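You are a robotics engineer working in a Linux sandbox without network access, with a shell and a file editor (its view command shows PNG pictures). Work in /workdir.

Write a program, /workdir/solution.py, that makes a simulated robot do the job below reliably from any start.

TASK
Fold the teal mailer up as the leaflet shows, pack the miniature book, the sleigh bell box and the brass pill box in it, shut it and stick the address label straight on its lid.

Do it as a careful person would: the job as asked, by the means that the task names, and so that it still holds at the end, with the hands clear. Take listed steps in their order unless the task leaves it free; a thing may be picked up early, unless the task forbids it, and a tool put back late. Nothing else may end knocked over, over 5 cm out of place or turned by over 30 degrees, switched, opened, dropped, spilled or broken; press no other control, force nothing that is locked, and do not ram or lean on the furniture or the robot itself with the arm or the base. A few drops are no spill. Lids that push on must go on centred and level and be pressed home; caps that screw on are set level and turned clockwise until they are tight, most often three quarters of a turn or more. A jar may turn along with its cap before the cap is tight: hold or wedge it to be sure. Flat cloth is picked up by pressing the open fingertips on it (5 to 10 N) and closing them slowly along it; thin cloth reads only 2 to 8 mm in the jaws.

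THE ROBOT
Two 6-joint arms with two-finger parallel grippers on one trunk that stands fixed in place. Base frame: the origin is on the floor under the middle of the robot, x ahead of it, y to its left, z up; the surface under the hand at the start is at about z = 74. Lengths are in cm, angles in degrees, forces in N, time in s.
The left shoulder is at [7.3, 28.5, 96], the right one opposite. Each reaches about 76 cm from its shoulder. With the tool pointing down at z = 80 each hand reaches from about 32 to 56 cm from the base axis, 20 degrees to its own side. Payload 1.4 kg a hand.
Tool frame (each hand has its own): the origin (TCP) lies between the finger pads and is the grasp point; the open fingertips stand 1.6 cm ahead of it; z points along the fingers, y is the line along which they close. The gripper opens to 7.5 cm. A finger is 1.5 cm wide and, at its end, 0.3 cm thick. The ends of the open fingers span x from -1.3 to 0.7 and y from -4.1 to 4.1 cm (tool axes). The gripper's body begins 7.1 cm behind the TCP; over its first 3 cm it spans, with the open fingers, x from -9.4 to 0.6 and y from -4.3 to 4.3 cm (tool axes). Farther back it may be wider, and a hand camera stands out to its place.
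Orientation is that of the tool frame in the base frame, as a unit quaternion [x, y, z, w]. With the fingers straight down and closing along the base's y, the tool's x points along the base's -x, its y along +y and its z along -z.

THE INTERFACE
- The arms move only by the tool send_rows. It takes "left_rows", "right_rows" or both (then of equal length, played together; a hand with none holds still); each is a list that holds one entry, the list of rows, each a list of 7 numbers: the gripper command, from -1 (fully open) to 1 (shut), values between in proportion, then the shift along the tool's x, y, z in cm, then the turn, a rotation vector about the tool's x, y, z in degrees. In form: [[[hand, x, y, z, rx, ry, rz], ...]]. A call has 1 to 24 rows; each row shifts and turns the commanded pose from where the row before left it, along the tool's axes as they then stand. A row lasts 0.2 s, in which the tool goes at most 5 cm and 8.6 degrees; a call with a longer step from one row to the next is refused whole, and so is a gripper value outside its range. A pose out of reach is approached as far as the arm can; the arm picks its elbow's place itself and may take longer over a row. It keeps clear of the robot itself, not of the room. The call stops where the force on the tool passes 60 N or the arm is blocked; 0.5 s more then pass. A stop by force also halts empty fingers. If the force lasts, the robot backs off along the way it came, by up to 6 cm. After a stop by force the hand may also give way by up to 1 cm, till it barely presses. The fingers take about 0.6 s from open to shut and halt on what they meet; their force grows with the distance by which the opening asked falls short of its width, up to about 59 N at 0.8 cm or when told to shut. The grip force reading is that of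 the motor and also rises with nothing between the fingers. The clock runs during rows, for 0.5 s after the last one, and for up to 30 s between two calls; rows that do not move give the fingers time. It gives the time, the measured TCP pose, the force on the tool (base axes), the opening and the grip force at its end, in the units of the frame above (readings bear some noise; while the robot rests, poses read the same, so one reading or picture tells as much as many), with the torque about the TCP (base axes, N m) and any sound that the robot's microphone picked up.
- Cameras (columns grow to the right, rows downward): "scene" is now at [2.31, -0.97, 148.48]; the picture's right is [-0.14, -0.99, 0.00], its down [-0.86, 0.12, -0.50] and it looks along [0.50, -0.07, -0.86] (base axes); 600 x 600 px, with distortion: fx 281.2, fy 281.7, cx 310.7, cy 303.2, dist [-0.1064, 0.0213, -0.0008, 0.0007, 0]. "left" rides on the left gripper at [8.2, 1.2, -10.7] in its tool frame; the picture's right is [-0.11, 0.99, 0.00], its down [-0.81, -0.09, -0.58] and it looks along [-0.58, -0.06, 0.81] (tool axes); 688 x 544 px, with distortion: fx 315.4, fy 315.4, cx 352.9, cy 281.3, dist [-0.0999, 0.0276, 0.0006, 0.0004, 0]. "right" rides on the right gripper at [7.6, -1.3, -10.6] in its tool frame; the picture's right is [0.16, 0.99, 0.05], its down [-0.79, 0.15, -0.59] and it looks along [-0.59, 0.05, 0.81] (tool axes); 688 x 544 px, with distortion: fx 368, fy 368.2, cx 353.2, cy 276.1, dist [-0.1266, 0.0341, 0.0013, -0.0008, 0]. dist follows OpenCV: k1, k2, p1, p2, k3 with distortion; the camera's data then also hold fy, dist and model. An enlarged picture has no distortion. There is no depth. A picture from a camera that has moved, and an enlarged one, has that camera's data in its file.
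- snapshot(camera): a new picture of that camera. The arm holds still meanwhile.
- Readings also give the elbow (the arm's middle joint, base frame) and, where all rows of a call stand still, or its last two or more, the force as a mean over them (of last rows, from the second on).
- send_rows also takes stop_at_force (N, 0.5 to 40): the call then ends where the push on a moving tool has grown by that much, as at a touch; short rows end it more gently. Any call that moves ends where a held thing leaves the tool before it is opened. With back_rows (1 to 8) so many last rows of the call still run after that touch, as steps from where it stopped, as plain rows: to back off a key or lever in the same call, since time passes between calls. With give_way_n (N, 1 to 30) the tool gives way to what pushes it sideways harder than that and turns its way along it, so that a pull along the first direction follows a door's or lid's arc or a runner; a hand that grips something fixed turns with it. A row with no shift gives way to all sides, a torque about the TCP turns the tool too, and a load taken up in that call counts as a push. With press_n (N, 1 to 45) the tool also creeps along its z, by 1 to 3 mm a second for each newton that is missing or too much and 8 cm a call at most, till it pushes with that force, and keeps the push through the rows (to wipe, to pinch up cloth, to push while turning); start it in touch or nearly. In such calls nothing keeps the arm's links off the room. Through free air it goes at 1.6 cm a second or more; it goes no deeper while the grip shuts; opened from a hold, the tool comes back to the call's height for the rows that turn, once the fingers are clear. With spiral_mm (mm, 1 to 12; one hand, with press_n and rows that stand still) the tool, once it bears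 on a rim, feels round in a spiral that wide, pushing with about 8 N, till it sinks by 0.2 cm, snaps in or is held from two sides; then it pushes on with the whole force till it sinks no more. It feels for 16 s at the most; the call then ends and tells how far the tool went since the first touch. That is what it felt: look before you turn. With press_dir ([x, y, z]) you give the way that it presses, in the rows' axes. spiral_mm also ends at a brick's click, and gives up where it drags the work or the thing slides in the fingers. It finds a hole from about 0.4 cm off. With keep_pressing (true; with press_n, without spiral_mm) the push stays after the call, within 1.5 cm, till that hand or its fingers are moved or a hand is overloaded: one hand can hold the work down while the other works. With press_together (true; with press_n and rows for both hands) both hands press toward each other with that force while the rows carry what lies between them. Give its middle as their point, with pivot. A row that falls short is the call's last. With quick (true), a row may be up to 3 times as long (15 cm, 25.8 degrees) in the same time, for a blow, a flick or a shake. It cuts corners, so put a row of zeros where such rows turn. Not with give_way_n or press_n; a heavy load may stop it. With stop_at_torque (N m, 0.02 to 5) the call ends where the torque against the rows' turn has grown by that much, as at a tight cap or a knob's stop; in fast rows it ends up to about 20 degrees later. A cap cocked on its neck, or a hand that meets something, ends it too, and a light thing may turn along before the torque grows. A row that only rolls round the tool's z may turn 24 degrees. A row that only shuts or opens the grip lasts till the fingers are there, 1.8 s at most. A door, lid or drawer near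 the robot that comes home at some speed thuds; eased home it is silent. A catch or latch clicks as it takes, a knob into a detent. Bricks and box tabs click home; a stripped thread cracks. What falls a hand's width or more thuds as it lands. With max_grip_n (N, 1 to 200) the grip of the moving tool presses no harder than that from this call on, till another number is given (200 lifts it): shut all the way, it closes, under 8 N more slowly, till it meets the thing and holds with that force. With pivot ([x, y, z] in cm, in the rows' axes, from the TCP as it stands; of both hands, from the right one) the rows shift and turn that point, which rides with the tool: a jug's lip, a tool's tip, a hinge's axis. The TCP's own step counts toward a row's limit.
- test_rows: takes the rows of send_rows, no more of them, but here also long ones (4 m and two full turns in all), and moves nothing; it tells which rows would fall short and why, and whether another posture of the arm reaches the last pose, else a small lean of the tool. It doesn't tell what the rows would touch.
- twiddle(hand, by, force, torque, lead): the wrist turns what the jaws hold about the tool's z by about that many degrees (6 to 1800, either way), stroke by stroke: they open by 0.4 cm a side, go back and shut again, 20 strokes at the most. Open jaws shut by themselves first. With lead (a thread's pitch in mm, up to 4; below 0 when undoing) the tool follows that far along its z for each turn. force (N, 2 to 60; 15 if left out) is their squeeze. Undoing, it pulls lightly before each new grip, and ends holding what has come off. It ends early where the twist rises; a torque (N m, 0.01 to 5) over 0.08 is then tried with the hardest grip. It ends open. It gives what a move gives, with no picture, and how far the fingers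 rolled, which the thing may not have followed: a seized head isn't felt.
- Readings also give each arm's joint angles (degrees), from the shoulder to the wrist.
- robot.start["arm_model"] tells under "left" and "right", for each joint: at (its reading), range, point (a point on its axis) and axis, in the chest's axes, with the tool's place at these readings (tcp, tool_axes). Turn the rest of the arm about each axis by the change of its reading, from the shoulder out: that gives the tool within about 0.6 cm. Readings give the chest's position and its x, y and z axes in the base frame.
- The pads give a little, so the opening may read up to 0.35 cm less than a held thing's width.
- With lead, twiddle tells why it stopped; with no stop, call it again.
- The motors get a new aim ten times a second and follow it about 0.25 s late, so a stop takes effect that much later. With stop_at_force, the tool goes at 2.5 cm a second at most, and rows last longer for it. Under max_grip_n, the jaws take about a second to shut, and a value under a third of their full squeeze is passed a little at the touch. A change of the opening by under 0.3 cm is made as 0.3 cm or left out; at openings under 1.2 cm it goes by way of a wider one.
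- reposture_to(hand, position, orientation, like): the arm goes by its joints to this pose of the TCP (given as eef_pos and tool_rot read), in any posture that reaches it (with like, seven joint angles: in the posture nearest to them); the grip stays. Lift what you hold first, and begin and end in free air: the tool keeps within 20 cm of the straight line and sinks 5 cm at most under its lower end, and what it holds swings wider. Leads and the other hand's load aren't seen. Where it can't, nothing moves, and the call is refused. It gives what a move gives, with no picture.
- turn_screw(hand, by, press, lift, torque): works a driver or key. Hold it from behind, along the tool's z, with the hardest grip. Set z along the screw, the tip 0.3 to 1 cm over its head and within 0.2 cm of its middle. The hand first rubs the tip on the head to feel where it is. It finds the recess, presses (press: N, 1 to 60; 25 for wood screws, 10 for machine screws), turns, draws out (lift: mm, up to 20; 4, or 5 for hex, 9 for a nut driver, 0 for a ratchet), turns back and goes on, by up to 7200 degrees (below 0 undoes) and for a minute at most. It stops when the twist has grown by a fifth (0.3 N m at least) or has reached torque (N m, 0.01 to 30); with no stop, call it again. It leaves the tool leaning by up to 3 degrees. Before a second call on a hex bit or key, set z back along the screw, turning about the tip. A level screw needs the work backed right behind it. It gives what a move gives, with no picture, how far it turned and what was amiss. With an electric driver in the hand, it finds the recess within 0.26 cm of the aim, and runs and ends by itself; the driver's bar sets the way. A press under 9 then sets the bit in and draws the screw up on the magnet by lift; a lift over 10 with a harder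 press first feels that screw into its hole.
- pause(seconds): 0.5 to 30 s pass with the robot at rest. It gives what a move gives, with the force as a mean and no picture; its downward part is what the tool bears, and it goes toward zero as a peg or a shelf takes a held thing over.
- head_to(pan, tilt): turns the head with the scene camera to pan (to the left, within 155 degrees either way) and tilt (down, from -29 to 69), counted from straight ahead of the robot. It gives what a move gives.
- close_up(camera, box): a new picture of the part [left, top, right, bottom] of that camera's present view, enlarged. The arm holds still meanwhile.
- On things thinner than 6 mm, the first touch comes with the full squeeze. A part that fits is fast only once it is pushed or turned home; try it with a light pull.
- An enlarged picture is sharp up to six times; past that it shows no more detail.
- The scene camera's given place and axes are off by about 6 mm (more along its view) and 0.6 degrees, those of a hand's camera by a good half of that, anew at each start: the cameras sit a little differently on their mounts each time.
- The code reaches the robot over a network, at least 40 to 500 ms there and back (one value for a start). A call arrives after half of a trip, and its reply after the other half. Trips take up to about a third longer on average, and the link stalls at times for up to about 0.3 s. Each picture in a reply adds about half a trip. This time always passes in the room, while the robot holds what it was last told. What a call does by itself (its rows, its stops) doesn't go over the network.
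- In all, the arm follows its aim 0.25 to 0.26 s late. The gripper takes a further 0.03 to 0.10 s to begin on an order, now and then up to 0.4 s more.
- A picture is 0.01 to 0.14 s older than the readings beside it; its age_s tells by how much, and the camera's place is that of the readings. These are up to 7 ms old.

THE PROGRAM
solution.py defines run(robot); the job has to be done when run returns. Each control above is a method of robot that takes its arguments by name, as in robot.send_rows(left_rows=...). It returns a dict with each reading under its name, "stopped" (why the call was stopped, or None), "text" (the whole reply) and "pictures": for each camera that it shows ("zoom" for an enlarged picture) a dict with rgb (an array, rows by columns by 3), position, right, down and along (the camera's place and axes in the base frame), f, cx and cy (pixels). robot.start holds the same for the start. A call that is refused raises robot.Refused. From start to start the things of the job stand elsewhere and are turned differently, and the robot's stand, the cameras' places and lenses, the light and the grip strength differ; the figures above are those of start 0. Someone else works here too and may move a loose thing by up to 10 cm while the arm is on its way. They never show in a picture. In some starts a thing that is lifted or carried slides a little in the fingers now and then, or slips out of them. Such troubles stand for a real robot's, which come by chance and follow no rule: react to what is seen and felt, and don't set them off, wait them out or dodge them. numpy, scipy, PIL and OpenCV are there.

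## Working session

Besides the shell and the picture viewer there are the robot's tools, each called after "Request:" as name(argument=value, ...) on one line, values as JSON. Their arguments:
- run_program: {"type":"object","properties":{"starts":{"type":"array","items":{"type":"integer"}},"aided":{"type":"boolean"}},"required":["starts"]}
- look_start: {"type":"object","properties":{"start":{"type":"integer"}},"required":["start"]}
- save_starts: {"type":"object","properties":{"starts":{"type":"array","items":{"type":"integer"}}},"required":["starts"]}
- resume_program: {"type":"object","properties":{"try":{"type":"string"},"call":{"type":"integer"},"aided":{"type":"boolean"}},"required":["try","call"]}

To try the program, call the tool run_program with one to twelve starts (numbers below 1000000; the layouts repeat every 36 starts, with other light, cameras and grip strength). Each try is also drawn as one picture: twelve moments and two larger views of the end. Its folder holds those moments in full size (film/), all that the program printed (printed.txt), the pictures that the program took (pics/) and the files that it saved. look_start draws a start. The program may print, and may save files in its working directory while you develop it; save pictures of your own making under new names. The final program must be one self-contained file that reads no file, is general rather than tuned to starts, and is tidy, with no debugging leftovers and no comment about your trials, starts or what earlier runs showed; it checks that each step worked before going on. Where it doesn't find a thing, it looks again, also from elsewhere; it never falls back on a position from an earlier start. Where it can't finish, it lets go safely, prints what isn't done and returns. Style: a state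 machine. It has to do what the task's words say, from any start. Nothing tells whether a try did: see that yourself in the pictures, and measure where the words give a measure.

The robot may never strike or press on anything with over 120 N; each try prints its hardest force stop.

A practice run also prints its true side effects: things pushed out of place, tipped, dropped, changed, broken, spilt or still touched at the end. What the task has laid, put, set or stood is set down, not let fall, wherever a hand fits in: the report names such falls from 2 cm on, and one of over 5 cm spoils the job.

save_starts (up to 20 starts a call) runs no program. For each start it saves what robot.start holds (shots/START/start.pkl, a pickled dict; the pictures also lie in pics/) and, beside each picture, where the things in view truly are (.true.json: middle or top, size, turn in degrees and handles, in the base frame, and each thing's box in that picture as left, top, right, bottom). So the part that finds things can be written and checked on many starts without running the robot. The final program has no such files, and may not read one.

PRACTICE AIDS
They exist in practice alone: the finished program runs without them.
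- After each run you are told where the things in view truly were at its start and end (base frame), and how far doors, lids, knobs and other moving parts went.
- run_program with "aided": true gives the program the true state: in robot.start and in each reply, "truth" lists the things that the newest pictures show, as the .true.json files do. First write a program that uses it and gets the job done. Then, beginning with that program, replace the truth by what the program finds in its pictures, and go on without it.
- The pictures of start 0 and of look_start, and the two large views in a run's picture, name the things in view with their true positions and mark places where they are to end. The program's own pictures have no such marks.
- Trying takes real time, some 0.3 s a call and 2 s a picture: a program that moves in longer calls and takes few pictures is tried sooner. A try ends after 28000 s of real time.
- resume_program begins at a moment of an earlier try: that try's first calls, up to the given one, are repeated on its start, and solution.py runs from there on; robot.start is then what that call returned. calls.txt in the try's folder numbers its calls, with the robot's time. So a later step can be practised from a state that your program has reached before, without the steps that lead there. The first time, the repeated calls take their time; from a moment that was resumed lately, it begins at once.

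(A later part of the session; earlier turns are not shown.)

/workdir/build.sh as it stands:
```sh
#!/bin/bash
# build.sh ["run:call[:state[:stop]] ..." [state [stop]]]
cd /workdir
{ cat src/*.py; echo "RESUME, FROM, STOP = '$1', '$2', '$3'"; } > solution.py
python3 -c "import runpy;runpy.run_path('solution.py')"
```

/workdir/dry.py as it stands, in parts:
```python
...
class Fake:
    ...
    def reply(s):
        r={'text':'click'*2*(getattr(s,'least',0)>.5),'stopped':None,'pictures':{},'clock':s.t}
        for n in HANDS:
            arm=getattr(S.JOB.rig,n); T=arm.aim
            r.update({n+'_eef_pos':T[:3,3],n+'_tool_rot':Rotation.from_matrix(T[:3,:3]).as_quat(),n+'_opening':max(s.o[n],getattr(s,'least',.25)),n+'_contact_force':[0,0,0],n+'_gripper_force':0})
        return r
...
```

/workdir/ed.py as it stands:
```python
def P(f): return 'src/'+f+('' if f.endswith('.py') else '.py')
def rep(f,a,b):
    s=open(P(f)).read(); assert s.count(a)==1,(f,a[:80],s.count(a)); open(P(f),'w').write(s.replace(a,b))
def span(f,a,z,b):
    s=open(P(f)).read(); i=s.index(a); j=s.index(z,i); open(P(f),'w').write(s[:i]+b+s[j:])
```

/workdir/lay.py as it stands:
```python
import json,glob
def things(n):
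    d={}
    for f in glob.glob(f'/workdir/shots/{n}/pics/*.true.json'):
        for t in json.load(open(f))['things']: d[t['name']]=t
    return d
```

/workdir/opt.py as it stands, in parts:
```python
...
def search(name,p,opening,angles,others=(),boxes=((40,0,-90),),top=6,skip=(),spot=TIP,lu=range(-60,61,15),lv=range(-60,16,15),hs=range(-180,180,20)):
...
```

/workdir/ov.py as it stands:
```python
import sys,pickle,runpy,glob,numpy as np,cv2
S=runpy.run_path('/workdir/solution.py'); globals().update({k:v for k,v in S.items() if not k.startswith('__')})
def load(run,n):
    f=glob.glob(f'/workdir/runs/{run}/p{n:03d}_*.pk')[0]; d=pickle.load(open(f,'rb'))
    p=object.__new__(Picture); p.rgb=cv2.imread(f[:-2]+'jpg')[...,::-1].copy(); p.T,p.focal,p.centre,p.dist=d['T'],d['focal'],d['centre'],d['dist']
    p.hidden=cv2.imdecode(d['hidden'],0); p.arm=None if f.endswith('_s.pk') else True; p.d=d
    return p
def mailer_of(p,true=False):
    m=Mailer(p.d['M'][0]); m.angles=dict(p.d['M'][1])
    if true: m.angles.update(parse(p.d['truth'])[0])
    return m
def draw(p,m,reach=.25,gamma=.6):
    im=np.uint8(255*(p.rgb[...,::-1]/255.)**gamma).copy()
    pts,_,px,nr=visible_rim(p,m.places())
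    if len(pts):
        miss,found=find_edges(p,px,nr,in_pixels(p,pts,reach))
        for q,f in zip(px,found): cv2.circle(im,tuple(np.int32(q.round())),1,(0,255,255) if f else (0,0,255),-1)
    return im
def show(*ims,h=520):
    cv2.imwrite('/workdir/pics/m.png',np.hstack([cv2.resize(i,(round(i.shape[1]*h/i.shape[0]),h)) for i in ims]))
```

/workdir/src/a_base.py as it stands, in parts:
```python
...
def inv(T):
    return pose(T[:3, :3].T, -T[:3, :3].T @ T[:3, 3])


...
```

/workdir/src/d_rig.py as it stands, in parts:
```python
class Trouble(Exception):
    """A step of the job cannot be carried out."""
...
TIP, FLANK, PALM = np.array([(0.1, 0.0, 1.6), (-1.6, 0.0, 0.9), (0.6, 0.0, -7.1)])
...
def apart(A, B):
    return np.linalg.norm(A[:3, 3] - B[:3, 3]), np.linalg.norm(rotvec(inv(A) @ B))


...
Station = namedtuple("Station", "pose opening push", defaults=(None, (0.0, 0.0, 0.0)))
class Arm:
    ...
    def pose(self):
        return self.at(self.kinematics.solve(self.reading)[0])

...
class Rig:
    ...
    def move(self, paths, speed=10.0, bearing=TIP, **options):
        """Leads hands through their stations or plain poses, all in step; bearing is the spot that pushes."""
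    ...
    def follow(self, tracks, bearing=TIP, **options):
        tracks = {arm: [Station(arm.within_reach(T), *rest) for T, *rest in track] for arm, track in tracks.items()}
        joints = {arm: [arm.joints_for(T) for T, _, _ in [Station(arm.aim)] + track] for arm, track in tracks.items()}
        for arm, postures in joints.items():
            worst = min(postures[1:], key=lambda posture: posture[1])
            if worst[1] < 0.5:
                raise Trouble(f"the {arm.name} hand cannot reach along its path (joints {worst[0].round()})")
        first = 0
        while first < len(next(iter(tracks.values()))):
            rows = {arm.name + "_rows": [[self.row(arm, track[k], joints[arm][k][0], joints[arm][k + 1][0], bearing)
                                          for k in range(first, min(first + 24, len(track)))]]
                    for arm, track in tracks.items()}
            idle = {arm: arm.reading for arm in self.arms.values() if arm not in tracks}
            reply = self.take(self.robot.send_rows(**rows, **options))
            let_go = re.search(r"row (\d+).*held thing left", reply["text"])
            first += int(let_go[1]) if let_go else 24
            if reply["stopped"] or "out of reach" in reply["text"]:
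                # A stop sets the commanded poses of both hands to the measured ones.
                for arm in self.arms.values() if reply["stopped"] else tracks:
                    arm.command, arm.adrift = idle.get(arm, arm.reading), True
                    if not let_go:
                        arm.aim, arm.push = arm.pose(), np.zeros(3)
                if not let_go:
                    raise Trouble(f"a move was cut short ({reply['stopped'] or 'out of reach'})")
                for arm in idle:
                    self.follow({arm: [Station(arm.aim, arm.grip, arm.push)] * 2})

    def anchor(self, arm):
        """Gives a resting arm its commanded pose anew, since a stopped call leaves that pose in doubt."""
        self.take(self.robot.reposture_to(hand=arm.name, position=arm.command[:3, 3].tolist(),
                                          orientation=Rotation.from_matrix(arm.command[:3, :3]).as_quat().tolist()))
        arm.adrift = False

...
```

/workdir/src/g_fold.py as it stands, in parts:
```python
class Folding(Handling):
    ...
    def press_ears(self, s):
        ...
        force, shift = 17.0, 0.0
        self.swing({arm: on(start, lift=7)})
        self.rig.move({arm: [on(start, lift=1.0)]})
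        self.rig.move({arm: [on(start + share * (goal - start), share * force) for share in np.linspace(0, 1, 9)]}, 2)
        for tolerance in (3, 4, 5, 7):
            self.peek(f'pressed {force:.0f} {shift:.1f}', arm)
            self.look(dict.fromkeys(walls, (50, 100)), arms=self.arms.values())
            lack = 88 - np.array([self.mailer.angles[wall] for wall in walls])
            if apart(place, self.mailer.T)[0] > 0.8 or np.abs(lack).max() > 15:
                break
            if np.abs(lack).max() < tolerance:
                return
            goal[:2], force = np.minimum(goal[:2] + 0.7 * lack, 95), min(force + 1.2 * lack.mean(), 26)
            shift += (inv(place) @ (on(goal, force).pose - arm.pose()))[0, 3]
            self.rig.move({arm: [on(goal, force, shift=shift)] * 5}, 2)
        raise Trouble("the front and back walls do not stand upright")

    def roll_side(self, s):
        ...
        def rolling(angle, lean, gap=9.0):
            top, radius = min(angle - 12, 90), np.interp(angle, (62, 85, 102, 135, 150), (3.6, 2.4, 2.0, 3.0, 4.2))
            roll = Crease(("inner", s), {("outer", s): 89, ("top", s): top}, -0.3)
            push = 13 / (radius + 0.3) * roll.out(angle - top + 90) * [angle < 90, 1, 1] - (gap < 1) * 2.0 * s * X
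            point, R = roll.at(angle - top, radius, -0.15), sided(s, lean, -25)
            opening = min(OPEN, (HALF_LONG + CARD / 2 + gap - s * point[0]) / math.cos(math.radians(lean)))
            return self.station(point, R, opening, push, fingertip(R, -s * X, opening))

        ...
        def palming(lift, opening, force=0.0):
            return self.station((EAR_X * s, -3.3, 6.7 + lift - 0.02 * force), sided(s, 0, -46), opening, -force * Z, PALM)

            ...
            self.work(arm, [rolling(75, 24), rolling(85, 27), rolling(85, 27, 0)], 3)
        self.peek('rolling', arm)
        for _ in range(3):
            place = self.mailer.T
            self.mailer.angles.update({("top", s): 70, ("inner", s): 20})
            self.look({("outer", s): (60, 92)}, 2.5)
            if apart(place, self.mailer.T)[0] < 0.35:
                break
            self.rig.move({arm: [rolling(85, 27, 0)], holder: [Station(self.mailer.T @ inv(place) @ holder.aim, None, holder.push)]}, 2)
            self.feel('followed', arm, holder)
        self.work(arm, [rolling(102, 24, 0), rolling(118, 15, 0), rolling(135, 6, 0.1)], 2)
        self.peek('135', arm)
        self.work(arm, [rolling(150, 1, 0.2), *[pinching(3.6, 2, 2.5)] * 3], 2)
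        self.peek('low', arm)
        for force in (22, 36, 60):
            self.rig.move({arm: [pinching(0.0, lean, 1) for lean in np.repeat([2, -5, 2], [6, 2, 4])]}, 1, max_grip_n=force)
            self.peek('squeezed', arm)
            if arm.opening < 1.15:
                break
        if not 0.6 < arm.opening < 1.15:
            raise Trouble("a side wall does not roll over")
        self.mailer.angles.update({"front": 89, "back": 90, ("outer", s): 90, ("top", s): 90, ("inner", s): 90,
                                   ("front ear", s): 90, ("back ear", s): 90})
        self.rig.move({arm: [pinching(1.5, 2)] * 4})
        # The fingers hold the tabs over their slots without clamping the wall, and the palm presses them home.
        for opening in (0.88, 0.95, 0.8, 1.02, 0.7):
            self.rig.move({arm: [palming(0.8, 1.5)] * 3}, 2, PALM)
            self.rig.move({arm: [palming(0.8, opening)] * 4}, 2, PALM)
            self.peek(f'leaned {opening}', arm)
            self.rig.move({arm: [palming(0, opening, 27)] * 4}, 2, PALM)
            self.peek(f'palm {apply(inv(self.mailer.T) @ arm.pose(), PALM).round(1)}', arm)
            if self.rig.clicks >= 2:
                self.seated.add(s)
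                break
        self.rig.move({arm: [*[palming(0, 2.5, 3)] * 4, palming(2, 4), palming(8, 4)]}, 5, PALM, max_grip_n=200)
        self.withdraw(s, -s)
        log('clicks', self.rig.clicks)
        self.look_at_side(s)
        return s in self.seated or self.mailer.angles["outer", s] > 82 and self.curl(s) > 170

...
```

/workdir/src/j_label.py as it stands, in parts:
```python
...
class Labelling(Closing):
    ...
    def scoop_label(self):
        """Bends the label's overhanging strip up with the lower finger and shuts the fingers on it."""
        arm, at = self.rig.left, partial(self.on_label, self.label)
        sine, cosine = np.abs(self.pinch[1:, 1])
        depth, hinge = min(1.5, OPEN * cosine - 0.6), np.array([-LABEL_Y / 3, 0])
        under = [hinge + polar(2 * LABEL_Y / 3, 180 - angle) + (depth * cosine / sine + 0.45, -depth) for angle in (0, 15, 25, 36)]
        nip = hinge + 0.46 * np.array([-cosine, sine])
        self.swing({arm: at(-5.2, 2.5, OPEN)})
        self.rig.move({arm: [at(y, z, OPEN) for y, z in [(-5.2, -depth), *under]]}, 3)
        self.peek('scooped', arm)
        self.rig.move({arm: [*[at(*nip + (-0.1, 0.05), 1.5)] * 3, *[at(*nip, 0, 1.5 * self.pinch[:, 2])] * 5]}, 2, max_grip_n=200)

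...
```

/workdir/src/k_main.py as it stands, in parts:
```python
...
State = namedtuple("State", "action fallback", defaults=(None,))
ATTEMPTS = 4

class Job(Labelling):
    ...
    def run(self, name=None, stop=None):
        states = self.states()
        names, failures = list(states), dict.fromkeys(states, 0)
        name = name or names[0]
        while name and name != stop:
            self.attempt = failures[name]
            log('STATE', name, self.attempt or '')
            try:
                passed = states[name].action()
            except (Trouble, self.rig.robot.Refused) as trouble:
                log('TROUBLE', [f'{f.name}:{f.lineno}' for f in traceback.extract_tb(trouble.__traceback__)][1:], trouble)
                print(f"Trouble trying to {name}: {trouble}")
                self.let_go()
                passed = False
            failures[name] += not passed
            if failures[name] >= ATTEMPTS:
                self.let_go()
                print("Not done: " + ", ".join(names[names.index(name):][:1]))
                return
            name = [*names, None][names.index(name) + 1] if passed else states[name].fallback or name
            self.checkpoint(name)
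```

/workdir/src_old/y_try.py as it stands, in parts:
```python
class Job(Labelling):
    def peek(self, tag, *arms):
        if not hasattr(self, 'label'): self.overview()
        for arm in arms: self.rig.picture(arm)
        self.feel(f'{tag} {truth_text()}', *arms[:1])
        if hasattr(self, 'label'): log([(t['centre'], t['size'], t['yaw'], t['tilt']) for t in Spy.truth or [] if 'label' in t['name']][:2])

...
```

View /workdir/pics/m.png

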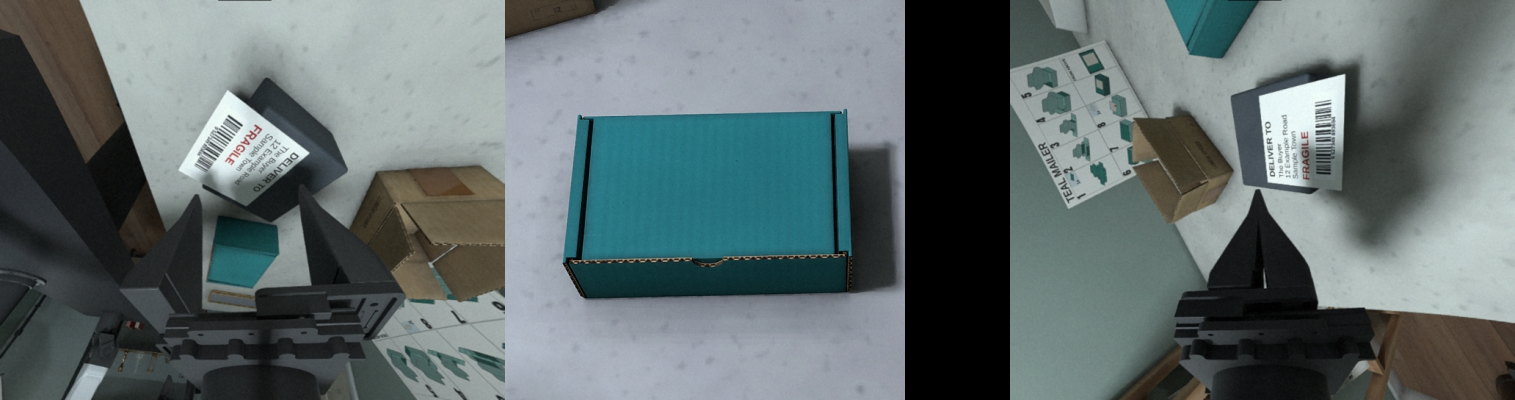

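```bash
cd /workdir && python3 rolls2.py 118 | grep -E "^(118.?(start)?)?(12|5|31|1)\b" -A0 | cut -c1-900; cat rolls2.py | head -20; for d in runs/11[5-8]_start*; do grep -E '\] (pinch|nip|peeled)' $d/log.txt | awk -v d=${d:5} '/pinch/{p=$4 $5 $6} /nip/{n=$3" "$4} /peeled/{printf "%s %s %s %s; ", d, p, n, ($4<0.7*$3?"ok":"NO")}'; done | sed 's/_start/\//g'
```

```text
118/1 r sq:O90 9.19,0.27 le:O90 9.19,0.27 pa:O90 9.20,0.25 C C le:O90 9.21,0.06 pa:O90 9.20,0.04
118/1 l sq:O90 9.19,0.40 le:O90 9.19,0.32 C C pa:O90 9.20,0.17
118/12 r sq:O90 9.19,0.36 le:O90 9.20,0.31 pa:O90 9.19,0.31 le:O90 8.48,0.33 pa:O90 8.62,0.32 le:O90 9.20,0.31 pa:O90 9.19,0.29 le:O90 9.05,0.31 pa:O90 9.01,0.31 le:O90 9.20,0.31 pa:O90 9.19,0.31
118/12 r1 sq:O90 9.20,0.32 le:O90 9.20,0.30 pa:O90 9.20,0.30 le:O90 9.20,0.30 pa:O90 9.05,0.31 le:O90 9.19,0.30 pa:O90 9.20,0.28 C C le:O90 9.16,0.08 pa:O90 9.19,0.07
118/12 l sq:O90 9.19,0.39 le:O90 9.20,0.28 pa:O90 9.20,0.24 C C le:O90 9.19,0.06 pa:O90 9.20,0.06
--
118/31 r sq:O90 9.20,0.30 le:O90 9.20,0.30 pa:O90 9.20,0.30 le:O90 9.05,0.31 pa:O90 9.06,0.31 le:O90 9.20,0.30 pa:O90 9.19,0.22 C C le:O90 9.18,0.07 pa:O90 9.20,0.06
118/31 l sq:O90 8.09,0.34 sq:O90 9.20,0.27 le:O90 9.21,0.20 C C pa:O90 9.20,0.18
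--
118/5 r sq:O90 9.20,0.32 le:O90 9.19,0.31 pa:O90 9.19,0.30 le:O90 9.19,0.31 pa:O90 9.19,0.30 le:O90 9.19,0.31 pa:O90 9.20,0.31 le:O90 9.20,0.27 C C pa:O90 9.10,0.04
118/5 l sq:O90 9.19,0.28 le:O90 9.21,0.20 C C pa:O90 9.19,0.18
import sys,re,glob,pickle,math
from ov import parse
for run in sys.argv[1:]:
  for d in sorted(glob.glob(f'runs/{run}_start*')):
    out=None
    for l in open(d+'/log.txt'):
        l=re.sub(r' +',' ',l).replace('[ ','[')
        if 'STATE' in l or 'END' in l:
            if out: print(out)
            out=None
            m=re.search(r'STATE roll the (\w)\w+ side over ?(\d?)',l)
            if m: s=1 if m[1]=='r' else -1; out=f"{d[5:].replace('_start','/')} {m[1]}{m[2]}"
        elif out:
            m=re.match(r'\[(\d+)\] (squeezed|leaned|palm|eased|flat)',l)
            if m:
                f=glob.glob(f'{d}/p{int(m[1]):03d}_s.pk')
                if not f: continue
                a=parse(pickle.load(open(f[0],'rb'))['truth'])[0]
                O,T,I=(math.radians(a[k,s]) for k in('outer','top','inner'))
                x=9.82+6.31*math.cos(O)+.67*math.cos(O+T)+6.39*math.cos(O+T+I); z=.15+6.31*math.sin(O)+.67*math.sin(O+T)+6.39*math.sin(O+T+I)
115/19 -1,50,0) -1.88 0.64 NO; 115/19 -1,50,0) -1.65 0.28 NO; 115/19 -1,50,0) -1.58 0.32 NO; 115/19 -1,50,0) -1.61 0.32 NO; 115/21 1,50,0) -2.18 0.69 ok; 115/31 -1,50,-30) -1.34 1.01 ok; 116/17 1,60,0) -2.21 0.3 ok; 116/18 -1,50,-15) -1.65 0.66 ok; 116/22 -1,50,0) -1.8 0.27 ok; 116/23 -1,50,-30) -1.84 0.1 ok; 116/24 -1,50,0) -2.07 0.08 ok; 116/26 -1,50,-15) -2.31 1.46 ok; 116/4 -1,50,0) -1.9 0.77 ok; 116/61 1,70,0) -1.58 0.55 ok; 117/27 1,50,0) -2.04 0.67 ok; 117/32 -1,50,-15) -1.69 0.44 ok; 117/8 1,60,0) -1.76 0.59 ok; 118/1 1,50,0) -1.79 0.48 ok; 118/12 -1,50,0) -2.18 0.82 NO; 118/19 -1,50,0) -1.71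 0.42 ok; 118/20 -1,50,-15) -1.48 0.39 NO; 118/20 -1,50,-15) -1.34 0.44 NO; 118/20 -1,50,-15) -1.44 0.35 NO; 118/20 -1,50,-15) -1.9 0.22 ok; 118/26 1,60,0) -1.68 0.52 ok; 118/28 1,50,0) -1.67 0.39 ok; 118/31 -1,50,-30) -1.62 0.46 ok; 118/33 1,50,0) -2.18 0.76 ok; 118/34 -1,50,0) -2.0 0.26 ok; 118/4 -1,50,0) -1.7 0.42 ok; 118/5 -1,50,0) -1.77 0.43 ok; 
```

```bash
cd /workdir && f(){ awk -F'[][]' -v a=$2 -v b=$3 '$2>=a && $2<=b' runs/$1/log.txt | sed -E 's/ +/ /g; s/\[ /[/g' | cut -c1-${4:-150}; }; f 118_start33 300 322 | grep -vE 'tipshift'; echo; f 117_start32 312 330 | grep -vE 'tipshift'; echo; f 118_start26 310 326 | grep -vE 'tipshift'; echo; f 118_start1 436 519 | grep -vE 'LOOK|anchor'
```

```text
[302] bent front=73 back=69 FEl=100 Or=85 Tr=7 Ir=6 Wr=3 @41.5,0.5,-89 | [9.1 -0.1 10.6] [-0.6 -0.5 0.2] 0.0
[307] LOOK [41. -0.2] -90.5 Or=38 Tr=3 Ir=1 518/540 | true Or=40 @41.7,0.0,-90
[308] STATE roll the right side over 
[309] LOOK [41.1 -0.2] -90.5 FEl=101 BEl=89 FEr=97 BEr=92 520/543 | true Or=40 @41.7,0.0,-90
[310] LOOK [41.1 -0.2] -90.5 front=72 back=70 519/543 back:2/6 | true Or=40 @41.7,0.0,-90
[314] pressed 17 0.0 front=84 back=79 FEl=101 @41.1,0.2,-93 | [-7.7 -0.4 5.4] [-0.6 -0.4 -15.5] 3.6
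[317] LOOK [40.5 -0. ] -93.2 front=83 back=79 574/665 back:21/43 | true front=84 back=79 FEl=101 @41.1,0.2,-93
[319] pressed 25 -0.4 back=85 FEl=100 @40.8,0.4,-95 | [-7.8 -0.5 4.9] [-1.9 -0.2 -22.6] 2.66
[322] LOOK [40.3 0.2] -95.6 front=87 back=86 529/643 back:14/47 | true back=85 FEl=100 @40.8,0.4,-95
[322] TROUBLE ['first_side:1650', 'press_ears:1571'] the front and back walls do not stand upright

[315] LOOK [41.7 1.5] -90.0 Or=36 Tr=6 Ir=-1 511/534 | true @41.6,1.0,-91
[316] STATE roll the right side over 
[317] LOOK [41.7 1.5] -90.0 FEl=100 BEl=89 FEr=101 BEr=88 513/537 | true @41.6,1.0,-91
[318] LOOK [41.7 1.5] -90.0 front=71 back=70 514/537 back:2/5 | true @41.6,1.0,-91
[322] pressed 17 0.0 front=86 back=78 FEl=99 FEr=100 @41.1,1.2,-94 | [-7.8 -0.2 5.5] [1.4 0.5 -16.7] 3.6
[325] LOOK [41.2 1.7] -93.3 front=85 back=79 578/672 back:18/44 | true front=86 back=78 FEl=99 FEr=100 @41.1,1.2,-94
[327] pressed 24 -0.2 back=85 FEl=98 @40.8,1.5,-97 | [-7.9 -0.4 5. ] [0.7 0.7 -23.6] 2.75
[330] LOOK [40.9 2. ] -96.4 front=87 back=86 514/628 back:16/45 | true back=85 FEl=98 @40.8,1.5,-97
[330] TROUBLE ['first_side:1625', 'press_ears:1556'] the front and back walls do not stand upright

[310] LOOK [40.6 -2. ] -89.6 front=81 back=81 568/669 back:18/43 | true front=82 back=81 FEl=97 @39.8,-2.4,-90
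[312] pressed 25 -0.1 @39.9,-2.4,-90 | [-7.8 -0.6 4.6] [-1.3 0.3 -22.7] 3.02
[315] LOOK [40.7 -2. ] -89.5 front=86 back=87 493/615 back:18/48 | true @39.9,-2.4,-90
[320] rolling FEl=122 BEl=121 Or=68 Tr=63 Ir=47 FEr=98 Wr=-3 @39.8,-0.7,-91 | [8.6 -0.5 6. ] [-0.9 -0. -3.6] 3.77
[321] LOOK [40.6 -0.6] -90.6 Or=72 205/309 | true FEl=122 BEl=121 Or=68 Tr=63 Ir=47 FEr=98 Wr=-3 @39.8,-0.7,-91
[322] followed | [8.7 -0.3 6. ] [-2.4 -0.1 -4.2] 3.53 | [-7.2 -0.5 4.7] [-4.6 -0.6 -21.5] 3.12
[323] LOOK [40.6 0.2] -91.1 Or=77 205/311 | true FEl=122 BEl=121 Or=73 Tr=68 Ir=39 FEr=98 Wr=-3 @39.8,0.1,-91
[324] followed | [8.6 -0.3 6. ] [-1.8 -0.6 -3.6] 3.5 | [-7.1 -0.5 4.7] [-5.2 -1. -21.5] 3.12
[325] LOOK [40.5 0.8] -91.6 Or=79 205/314 | true FEl=122 BEl=121 Or=75 Tr=69 Ir=38 FEr=98 Wr=-3 @39.8,0.8,-92
[326] followed | [8.5 -0.3 6. ] [-0.8 -0.8 -2.7] 3.48 | [-7.1 -0.4 4.8] [-4.2 -0.7 -21.9] 3.12

[437] pill box [24.92 -44.32] -0.0 3.12 [(25.4, -43.9, 74.6, 100.0, 0)]
[440] down (180, -10, 0) 2.4 0.20 Wr=3 @40.6,-4.4,-90 | [39.6 -15.1 0.8] [0.2 -0.7 -4.2] 6.44
[442] shut 4.56 4.56
[444] TEXT ['stopped in row 8 (right hand): the held thing left the tool; the commanded pose is now the measured one']
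[449] over @40.6,-4.4,-90 | [0.1 -2.3 9.2] [-0. -0. -0.1] 0.0
[449] TROUBLE ['pack:1795', 'stow:1781'] the pill box slipped from the fingers
[455] STATE pack the pill box 1
[458] at pill box [36.83 -10.44]
[460] at book [31.39 -17.39]
[462] at sleigh bell box [42.87 -8.01]
[465] pill box [29.79 -41.32] 180.0 3.2 [(30.0, -41.1, 74.6, 110.0, 0)]
[468] down (180, 28, 0) 2.8 0.12 Wr=3 @40.6,-4.4,-90 | [37.2 -10.5 0.8] [3. 2.9 -11.5] 6.6
[470] shut 4.6 4.56
[475] over @40.6,-4.4,-90 | [0.2 -2.4 8. ] [0.1 -0.2 1.5] 4.56
[477] set @40.6,-4.4,-90 | [0.1 -1.6 0.5] [-0.2 0.6 -2.2] 4.58
[481] at pill box [0.3 -1.88]
[482] STATE pack the sleigh bell box 
[485] at sleigh bell box [42.81 -7.94]
[488] sleigh bell box [32.69 -47.93] 45.86 5.45 [(33.1, -47.6, 74.8, 46.0, 0)]
[491] down (0, 28, 0) 2.8 0.87 Wr=3 @40.6,-4.4,-90 | [43.4 -7.2 1.6] [-0.3 2.5 -10.3] 7.04
[493] shut 5.12 5.12
[498] over @40.6,-4.4,-90 | [-5.2 0.1 8.9] [-0.1 -0.4 1. ] 5.12
[500] set @40.6,-4.3,-90 | [-5.4 1.3 1.4] [-0. 1.4 -4.1] 5.12
[504] at sleigh bell box [-5.03 0.52]
[505] STATE pack the book 
[508] at book [32.06 -16.64]
[511] book [22.81 -35.9 ] -122.01 5.6 [(23.2, -35.7, 74.7, 150.0, 0)]
[514] down (180, -10, 0) 2.4 1.42 Wr=3 @40.5,-3.9,-91 | [33.9 -16.4 2.1] [2.9 -1. -19.4] 7.16
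[515] TROUBLE ['pack:1795', 'pick:1759'] the book is not in the fingers
[519] STATE pack the book 1
```

```bash
cd /workdir && cat > e.py <<'E'
from ed import *
rep('d_rig','''            if reply["stopped"] or "out of reach" in reply["text"]:
''','''            shortfalls = re.findall(r"short by ([\\d.]+) cm and ([\\d.]+) deg", reply["text"])
            if reply["stopped"] or any(float(cm) > 1 or float(degrees) > 4 for cm, degrees in shortfalls):
''')
rep('j_label','[(-5.2, -depth), *under]','[(-5.2, -0.3), (-4.7, -depth), *under]')
rep('j_label','nip = hinge + 0.46 * np','nip = hinge + (0.7 + 0.2 * self.attempt) * np')
rep('g_fold','''            self.rig.move({arm: [rolling(85, 27, 0)], holder: [Station(self.mailer.T @ inv(place) @ holder.aim, None, holder.push)]}, 2)
''','''            braced = Station(pose(p=0.4 * (place - self.mailer.T)[:3, 3]) @ holder.aim, None, holder.push)
            self.rig.move({arm: [rolling(85, 27, 0)], holder: [braced]}, 2)
''')
span('g_fold','''        for opening in (0.88, 0.95''','''            self.peek(f'leaned''','''        for opening, load in ((0.88, 0), (0.88, 7), (0.95, 0), (0.8, 12), (0.8, 0), (0.95, 4), (1.02, 0), (0.7, 7)):
            self.rig.move({arm: [palming(0.8, arm.grip), *[palming(0.8, 1.5)] * 3]}, 2, PALM)
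            self.rig.move({arm: [palming(0.8 * (load == 0), gap, load) for gap in np.repeat([1.5, opening], [1, 5])]}, 2, PALM)
''')
rep('g_fold','''[*[palming(0, 2.5, 3)] * 4, palming(2, 4), palming(8, 4)]}, 5''','''[palming(0, opening, 3), *[palming(0, 2.5, 3)] * 4, palming(2, 4), palming(8, 4)]}, 5''')
rep('g_fold','if apart(place, self.mailer.T)[0] > 0.8 or','if apart(place, self.mailer.T)[0] > 1.6 or')
rep('k_main','ATTEMPTS = 4','ATTEMPTS = 6')
rep('k_main','self.attempt = failures[name]','self.attempt = min(failures[name], 3)')
E
python3 e.py && ./build.sh && cat runs/11*/log.txt runs/10*/log.txt | grep -o "out of reach.*" | sed -E 's/[0-9.]+/N/g' | sort | uniq -c | sort -rn | cut -c1-230 | head -8
```

```text
     27 out of reach, approached as far as the arm can: row N (row N: the arm would meet the robot's body; short by N cm and N degrees)"]
     27 out of reach)
      7 out of reach, approached as far as the arm can: row N (row N: the arm would meet the other arm; short by N cm and N degrees)']
      4 out of reach, approached as far as the arm can: row N (row N: joint N at its end (N is at the shoulder); short by N cm and N degrees)']
```

```bash
cd /workdir && sed -n 632,637p runs/118_start2/calls.txt | cut -c1-200
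```

```text
632 1238.6 s snapshot
633 1240.8 s send_rows
634 1242.7 s send_rows
635 1246.3 s send_rows
636 1249.5 s send_rows
637 1250.4 s reposture_to
```

```bash
cd /workdir && cat > e.py <<'E'
from ed import *
span('d_rig','''            let_go = re.search''','''    def anchor(self, arm):''','''            # A thing that leaves the fingers, or a pose that is barely missed, only interrupts the move.
            hitch = re.search(r"row (\\d+).*(held thing left|short by 0\\.\\d cm and [0-3]\\.)", reply["text"])
            first += int(hitch[1]) if hitch else 24
            if reply["stopped"] or "out of reach" in reply["text"]:
                # A stop sets the commanded poses of both hands to the measured ones.
                for arm in self.arms.values() if reply["stopped"] else tracks:
                    arm.command, arm.adrift = idle.get(arm, arm.reading), True
                    if not hitch:
                        arm.aim, arm.push = arm.pose(), np.zeros(3)
                if not hitch:
                    raise Trouble(f"a move was cut short ({reply['stopped'] or 'out of reach'})")
                for arm in idle:
                    self.follow({arm: [Station(arm.aim, arm.grip, arm.push)] * 2})

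''')
E
python3 e.py && ./build.sh && python3 all.py "[2,7,25]" "side over,label,shut" | cut -c1-200
```

```text
2 (40,-2,-90) E(40,-2,-90) [] (40,-2,-90) (40,-11,-90) (40,-4,-90) (40,-4,-90) (42,6,-90)
    right side over: card=-1.0(Rcarr/Ir:1619)
   e left side over: card=-1.0(Lcarr/Il:1619)
7 (40,-2,-90) E(40,-2,-90) [] (40,-2,-90) (40,-6,-90) (40,-6,-90) (40,-6,-90) (42,6,-90)
    right side over: card=-1.0(Rcarr/Ir:1619)
   e left side over: card=-1.0(Lcarr/Il:1619)
25 (40,3,-90) E(40,3,-90) [] (40,1,-90) (40,-7,-90) (40,-7,-90) (40,-7,-90) (42,6,-90)
    right side over: card=-1.0(Rcarr/Ir:1619)
   e left side over: card=-1.0(Lcarr/Il:1619)
```

Request:
run_program(starts=[2,26,12,7,11,13,16,25,0,10,9,30], aided=true)

```text
start 2: the program ran to its end; ended at 1571 s after 805 calls; force stops 0; side effects: none; picture: runs/119_start2/film.png
truly, at the start (base frame, cm): teal mailer middle [29.7, -0.2, 73.2], turned -109.0 degrees; miniature book middle [26.6, -33.2, 74.5], turned 117.0 degrees; teal mailer inside top [30.1, -0.3, 73.4], turned -109.0 degrees; sleigh bell box middle [34.2, -44.3, 74.7], turned 20.0 degrees; brass pill box middle [31.0, -38.3, 74.5], turned 173.0 degrees; address label middle [25.1, 30.8, 80.6], turned -85.0 degrees; mailing carton left flap middle [45.9, 33.9, 82.4], turned to 7.0 degrees (shut -90.0, open 60.0); mailing carton back flap middle [52.7, 42.2, 82.9], turned to 4.0 degrees (shut -90.0, open 60.0); order tray middle [30.2, -38.5, 73.7], turned -162.0 degrees; label feeder middle [28.8, 31.1, 76.8], turned -85.0 degrees; mailing carton front flap middle [55.7, 29.6, 82.9], turned to 6.0 degrees (shut -90.0, open 60.0); mailing carton middle [54.2, 35.9, 76.2], turned 13.0 degrees; mailing carton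 right flap middle [62.5, 37.9, 82.4], turned to 5.0 degrees (shut -90.0, open 60.0); teal mailer right inner wall middle [23.3, -19.0, 73.2], turned to 0.0 degrees (shut 90.0, open 0.0); teal mailer right back ear middle [34.3, -14.5, 73.2], turned to 0.0 degrees (shut 90.0, open 0.0); teal mailer right wall top middle [24.4, -15.8, 73.2], turned to 0.0 degrees (shut 90.0, open 0.0)
truly, at the end (base frame, cm): teal mailer middle [42.4, 7.1, 73.2], turned -89.0 degrees; address label middle [42.4, 7.0, 79.5], turned -90.0 degrees; order tray middle [30.4, -38.5, 73.7], turned -161.0 degrees; mailing carton left flap middle [45.9, 33.9, 82.4], turned to 7.0 degrees (shut -90.0, open 60.0); label feeder middle [28.8, 31.1, 76.8], turned -85.0 degrees; mailing carton back flap middle [52.7, 42.2, 82.9], turned to 4.0 degrees (shut -90.0, open 60.0); mailing carton front flap middle [55.7, 29.6, 82.9], turned to 6.0 degrees (shut -90.0, open 60.0); mailing carton middle [54.2, 35.9, 76.2], turned 13.0 degrees; teal mailer left wall top middle [42.3, 16.7, 79.6], turned to 90.0 degrees (shut 90.0, open 0.0); mailing carton right flap middle [62.5, 37.9, 82.4], turned to 5.0 degrees (shut -90.0, open 60.0); teal mailer left front ear middle [39.0, 16.6, 76.3], turned to 89.9 degrees (shut 90.0, open 0.0); teal mailer left outer wall middle [42.3, 17.0, 76.4], turned to 89.6 degrees (shut 90.0, open 0.0); teal mailer left inner wall middle [42.3, 16.3, 76.5], turned to 89.3 degrees (shut 90.0, open 0.0); teal mailer left lid wing middle [42.4, 15.7, 77.0], turned to 93.0 degrees (shut 90.0, open 0.0)
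truly, parts that move: mailing carton left flap turns from -90 (shut) to 60 (open) degrees: 7 at the start, 7 to 7 on the way, 7 at the end; mailing carton back flap turns from -90 (shut) to 60 (open) degrees: 4 at the start, 4 to 4 on the way, 4 at the end; mailing carton front flap turns from -90 (shut) to 60 (open) degrees: 6 at the start, 6 to 6 on the way, 6 at the end; mailing carton right flap turns from -90 (shut) to 60 (open) degrees: 5 at the start, 5 to 5 on the way, 5 at the end; teal mailer right inner wall turns from 90 (shut) to 0 (open) degrees: 0 at the start, 0 to 110.9 on the way, 86.2 at the end; teal mailer right back ear turns from 90 (shut) to 0 (open) degrees: 0 at the start, -2.3 to 154.8 on the way, 89.5 at the end; teal mailer right wall top turns from 90 (shut) to 0 (open) degrees: 0 at the start, -0.1 to 94.3 on the way, 93.1 at the end; teal mailer left inner wall turns from 90 (shut) to 0 (open) degrees: 0 at the start, 0 to 108 on the way, 89.3 at the end

start 26: the program ran to its end; ended at 1482 s after 745 calls; force stops 0; side effects: none; picture: runs/119_start26/film.png
truly, at the start (base frame, cm): teal mailer middle [35.4, -6.1, 75.0], turned -82.0 degrees; miniature book middle [40.5, -35.1, 76.2], turned -83.0 degrees; teal mailer inside top [35.8, -6.0, 75.2], turned -82.0 degrees; sleigh bell box middle [39.8, -51.0, 76.5], turned 13.0 degrees; brass pill box middle [40.9, -43.8, 76.3], turned -91.0 degrees; address label middle [31.7, 37.3, 82.4], turned -88.0 degrees; teal mailer left front ear middle [24.8, 4.6, 75.0], turned to -0.0 degrees (shut 90.0, open 0.0); teal mailer left outer wall middle [33.5, 6.8, 75.0], turned to -0.0 degrees (shut 90.0, open 0.0); teal mailer front wall middle [26.5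, -7.4, 75.0], turned to 0.0 degrees (shut 90.0, open 0.0); teal mailer left wall top middle [33.0, 10.2, 75.0], turned to 0.0 degrees (shut 90.0, open 0.0); teal mailer left inner wall middle [32.5, 13.6, 75.0], turned to 0.0 degrees (shut 90.0, open 0.0); teal mailer left back ear middle [42.4, 7.2, 75.0], turned to 0.0 degrees (shut 90.0, open 0.0); teal mailer back wall middle [44.4, -4.8, 75.0], turned to -0.0 degrees (shut 90.0, open 0.0); teal mailer right front ear middle [28.3, -19.4, 75.0], turned to -0.0 degrees (shut 90.0, open 0.0); teal mailer right inner wall middle [38.3, -25.8, 75.0], turned to 0.0 degrees (shut 90.0, open 0.0); teal mailer right wall top middle [37.8, -22.4, 75.0], turned to 0.0 degrees (shut 90.0, open 0.0)
truly, at the end (base frame, cm): teal mailer middle [39.0, 4.3, 75.0], turned -84.0 degrees; address label middle [38.0, 4.3, 81.3], turned -84.0 degrees; label feeder middle [35.4, 37.4, 78.6], turned -88.0 degrees; order tray middle [40.4, -43.0, 75.5], turned -171.0 degrees; mailing carton back flap middle [56.5, 30.7, 84.7], turned to 4.0 degrees (shut -90.0, open 60.0); mailing carton left flap middle [51.4, 21.3, 84.2], turned to 7.0 degrees (shut -90.0, open 60.0); teal mailer left wall top middle [38.0, 13.8, 81.4], turned to 90.1 degrees (shut 90.0, open 0.0); teal mailer left front ear middle [34.7, 13.4, 78.1], turned to 89.6 degrees (shut 90.0, open 0.0); teal mailer left outer wall middle [37.9, 14.1, 78.2], turned to 89.6 degrees (shut 90.0, open 0.0); teal mailer left inner wall middle [38.0, 13.4, 78.2], turned to 89.2 degrees (shut 90.0, open 0.0); teal mailer left lid wing middle [38.2, 12.8, 78.8], turned to 94.5 degrees (shut 90.0, open 0.0)
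truly, parts that move: teal mailer left front ear turns from 90 (shut) to 0 (open) degrees: -0 at the start, -2.5 to 168 on the way, 89.6 at the end; teal mailer left outer wall turns from 90 (shut) to 0 (open) degrees: -0 at the start, -8.8 to 90.4 on the way, 89.6 at the end; teal mailer front wall turns from 90 (shut) to 0 (open) degrees: 0 at the start, 0 to 135.6 on the way, 89.4 at the end; teal mailer left wall top turns from 90 (shut) to 0 (open) degrees: 0 at the start, 0 to 91.2 on the way, 90.1 at the end; teal mailer left inner wall turns from 90 (shut) to 0 (open) degrees: 0 at the start, -0.1 to 119.9 on the way, 89.2 at the end; teal mailer left back ear turns from 90 (shut) to 0 (open) degrees: 0 at the start, -3.6 to 152 on the way, 89.5 at the end; teal mailer back wall turns from 90 (shut) to 0 (open) degrees: -0 at the start, -0 to 91.6 on the way, 90.8 at the end; teal mailer right front ear turns from 90 (shut) to 0 (open) degrees: -0 at the start, -2.5 to 166.8 on the way, 89.5 at the end

start 12: the program ran to its end; ended at 1503 s after 752 calls; force stops 0; side effects: none; picture: runs/119_start12/film.png
truly, at the start (base frame, cm): teal mailer middle [45.2, -8.8, 73.9], turned -98.0 degrees; miniature book middle [43.6, -44.8, 75.2], turned 108.0 degrees; teal mailer inside top [45.6, -8.9, 74.1], turned -98.0 degrees; sleigh bell box middle [57.1, -44.1, 75.3], turned -65.0 degrees; brass pill box middle [50.8, -44.3, 75.2], turned 73.0 degrees; address label middle [53.9, 27.0, 81.3], turned -119.0 degrees; teal mailer left front ear middle [38.2, 4.5, 73.9], turned to -0.0 degrees (shut 90.0, open 0.0); teal mailer front wall middle [36.3, -7.5, 73.9], turned to 0.0 degrees (shut 90.0, open 0.0); teal mailer left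 outer wall middle [47.1, 4.0, 73.9], turned to -0.0 degrees (shut 90.0, open 0.0); teal mailer left wall top middle [47.7, 7.5, 73.9], turned to 0.0 degrees (shut 90.0, open 0.0); teal mailer right front ear middle [34.6, -19.5, 73.9], turned to -0.0 degrees (shut 90.0, open 0.0); teal mailer left inner wall middle [48.2, 10.9, 73.9], turned to 0.0 degrees (shut 90.0, open 0.0); teal mailer right outer wall middle [43.3, -21.7, 73.9], turned to -0.0 degrees (shut 90.0, open 0.0); teal mailer left back ear middle [55.8, 1.9, 73.9], turned to 0.0 degrees (shut 90.0, open 0.0); teal mailer back wall middle [54.2, -10.1, 73.9], turned to -0.0 degrees (shut 90.0, open 0.0); order tray middle [50.8, -45.1, 74.3], turned -87.0 degrees
truly, at the end (base frame, cm): teal mailer middle [41.8, 5.8, 73.9], turned -98.0 degrees; address label middle [42.2, 5.6, 80.2], turned -99.0 degrees; order tray middle [50.8, -45.0, 74.4], turned -88.0 degrees; teal mailer left wall top middle [43.1, 15.3, 80.2], turned to 89.8 degrees (shut 90.0, open 0.0); teal mailer left front ear middle [39.9, 15.7, 77.0], turned to 89.9 degrees (shut 90.0, open 0.0); teal mailer left outer wall middle [43.2, 15.6, 77.1], turned to 89.6 degrees (shut 90.0, open 0.0); teal mailer left inner wall middle [43.1, 14.9, 77.1], turned to 89.5 degrees (shut 90.0, open 0.0); teal mailer left lid wing middle [43.1, 14.3, 77.7], turned to 94.4 degrees (shut 90.0, open 0.0)
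truly, parts that move: teal mailer left front ear turns from 90 (shut) to 0 (open) degrees: -0 at the start, -1.4 to 165.3 on the way, 89.9 at the end; teal mailer front wall turns from 90 (shut) to 0 (open) degrees: 0 at the start, 0 to 135 on the way, 89.4 at the end; teal mailer left outer wall turns from 90 (shut) to 0 (open) degrees: -0 at the start, -8.9 to 90.5 on the way, 89.6 at the end; teal mailer left wall top turns from 90 (shut) to 0 (open) degrees: 0 at the start, -3.7 to 90.8 on the way, 89.8 at the end; teal mailer right front ear turns from 90 (shut) to 0 (open) degrees: -0 at the start, -1.4 to 161.6 on the way, 89.7 at the end; teal mailer left inner wall turns from 90 (shut) to 0 (open) degrees: 0 at the start, -3.1 to 109.7 on the way, 89.5 at the end; teal mailer right outer wall turns from 90 (shut) to 0 (open) degrees: -0 at the start, -0 to 90.7 on the way, 89.6 at the end; teal mailer left back ear turns from 90 (shut) to 0 (open) degrees: 0 at the start, -1.4 to 163.8 on the way, 89.5 at the end
Trouble trying to roll the right side over: a side wall does not roll over

start 7: the program ran to its end; ended at 1814 s after 804 calls; force stops 0; side effects: none; picture: runs/119_start7/film.png
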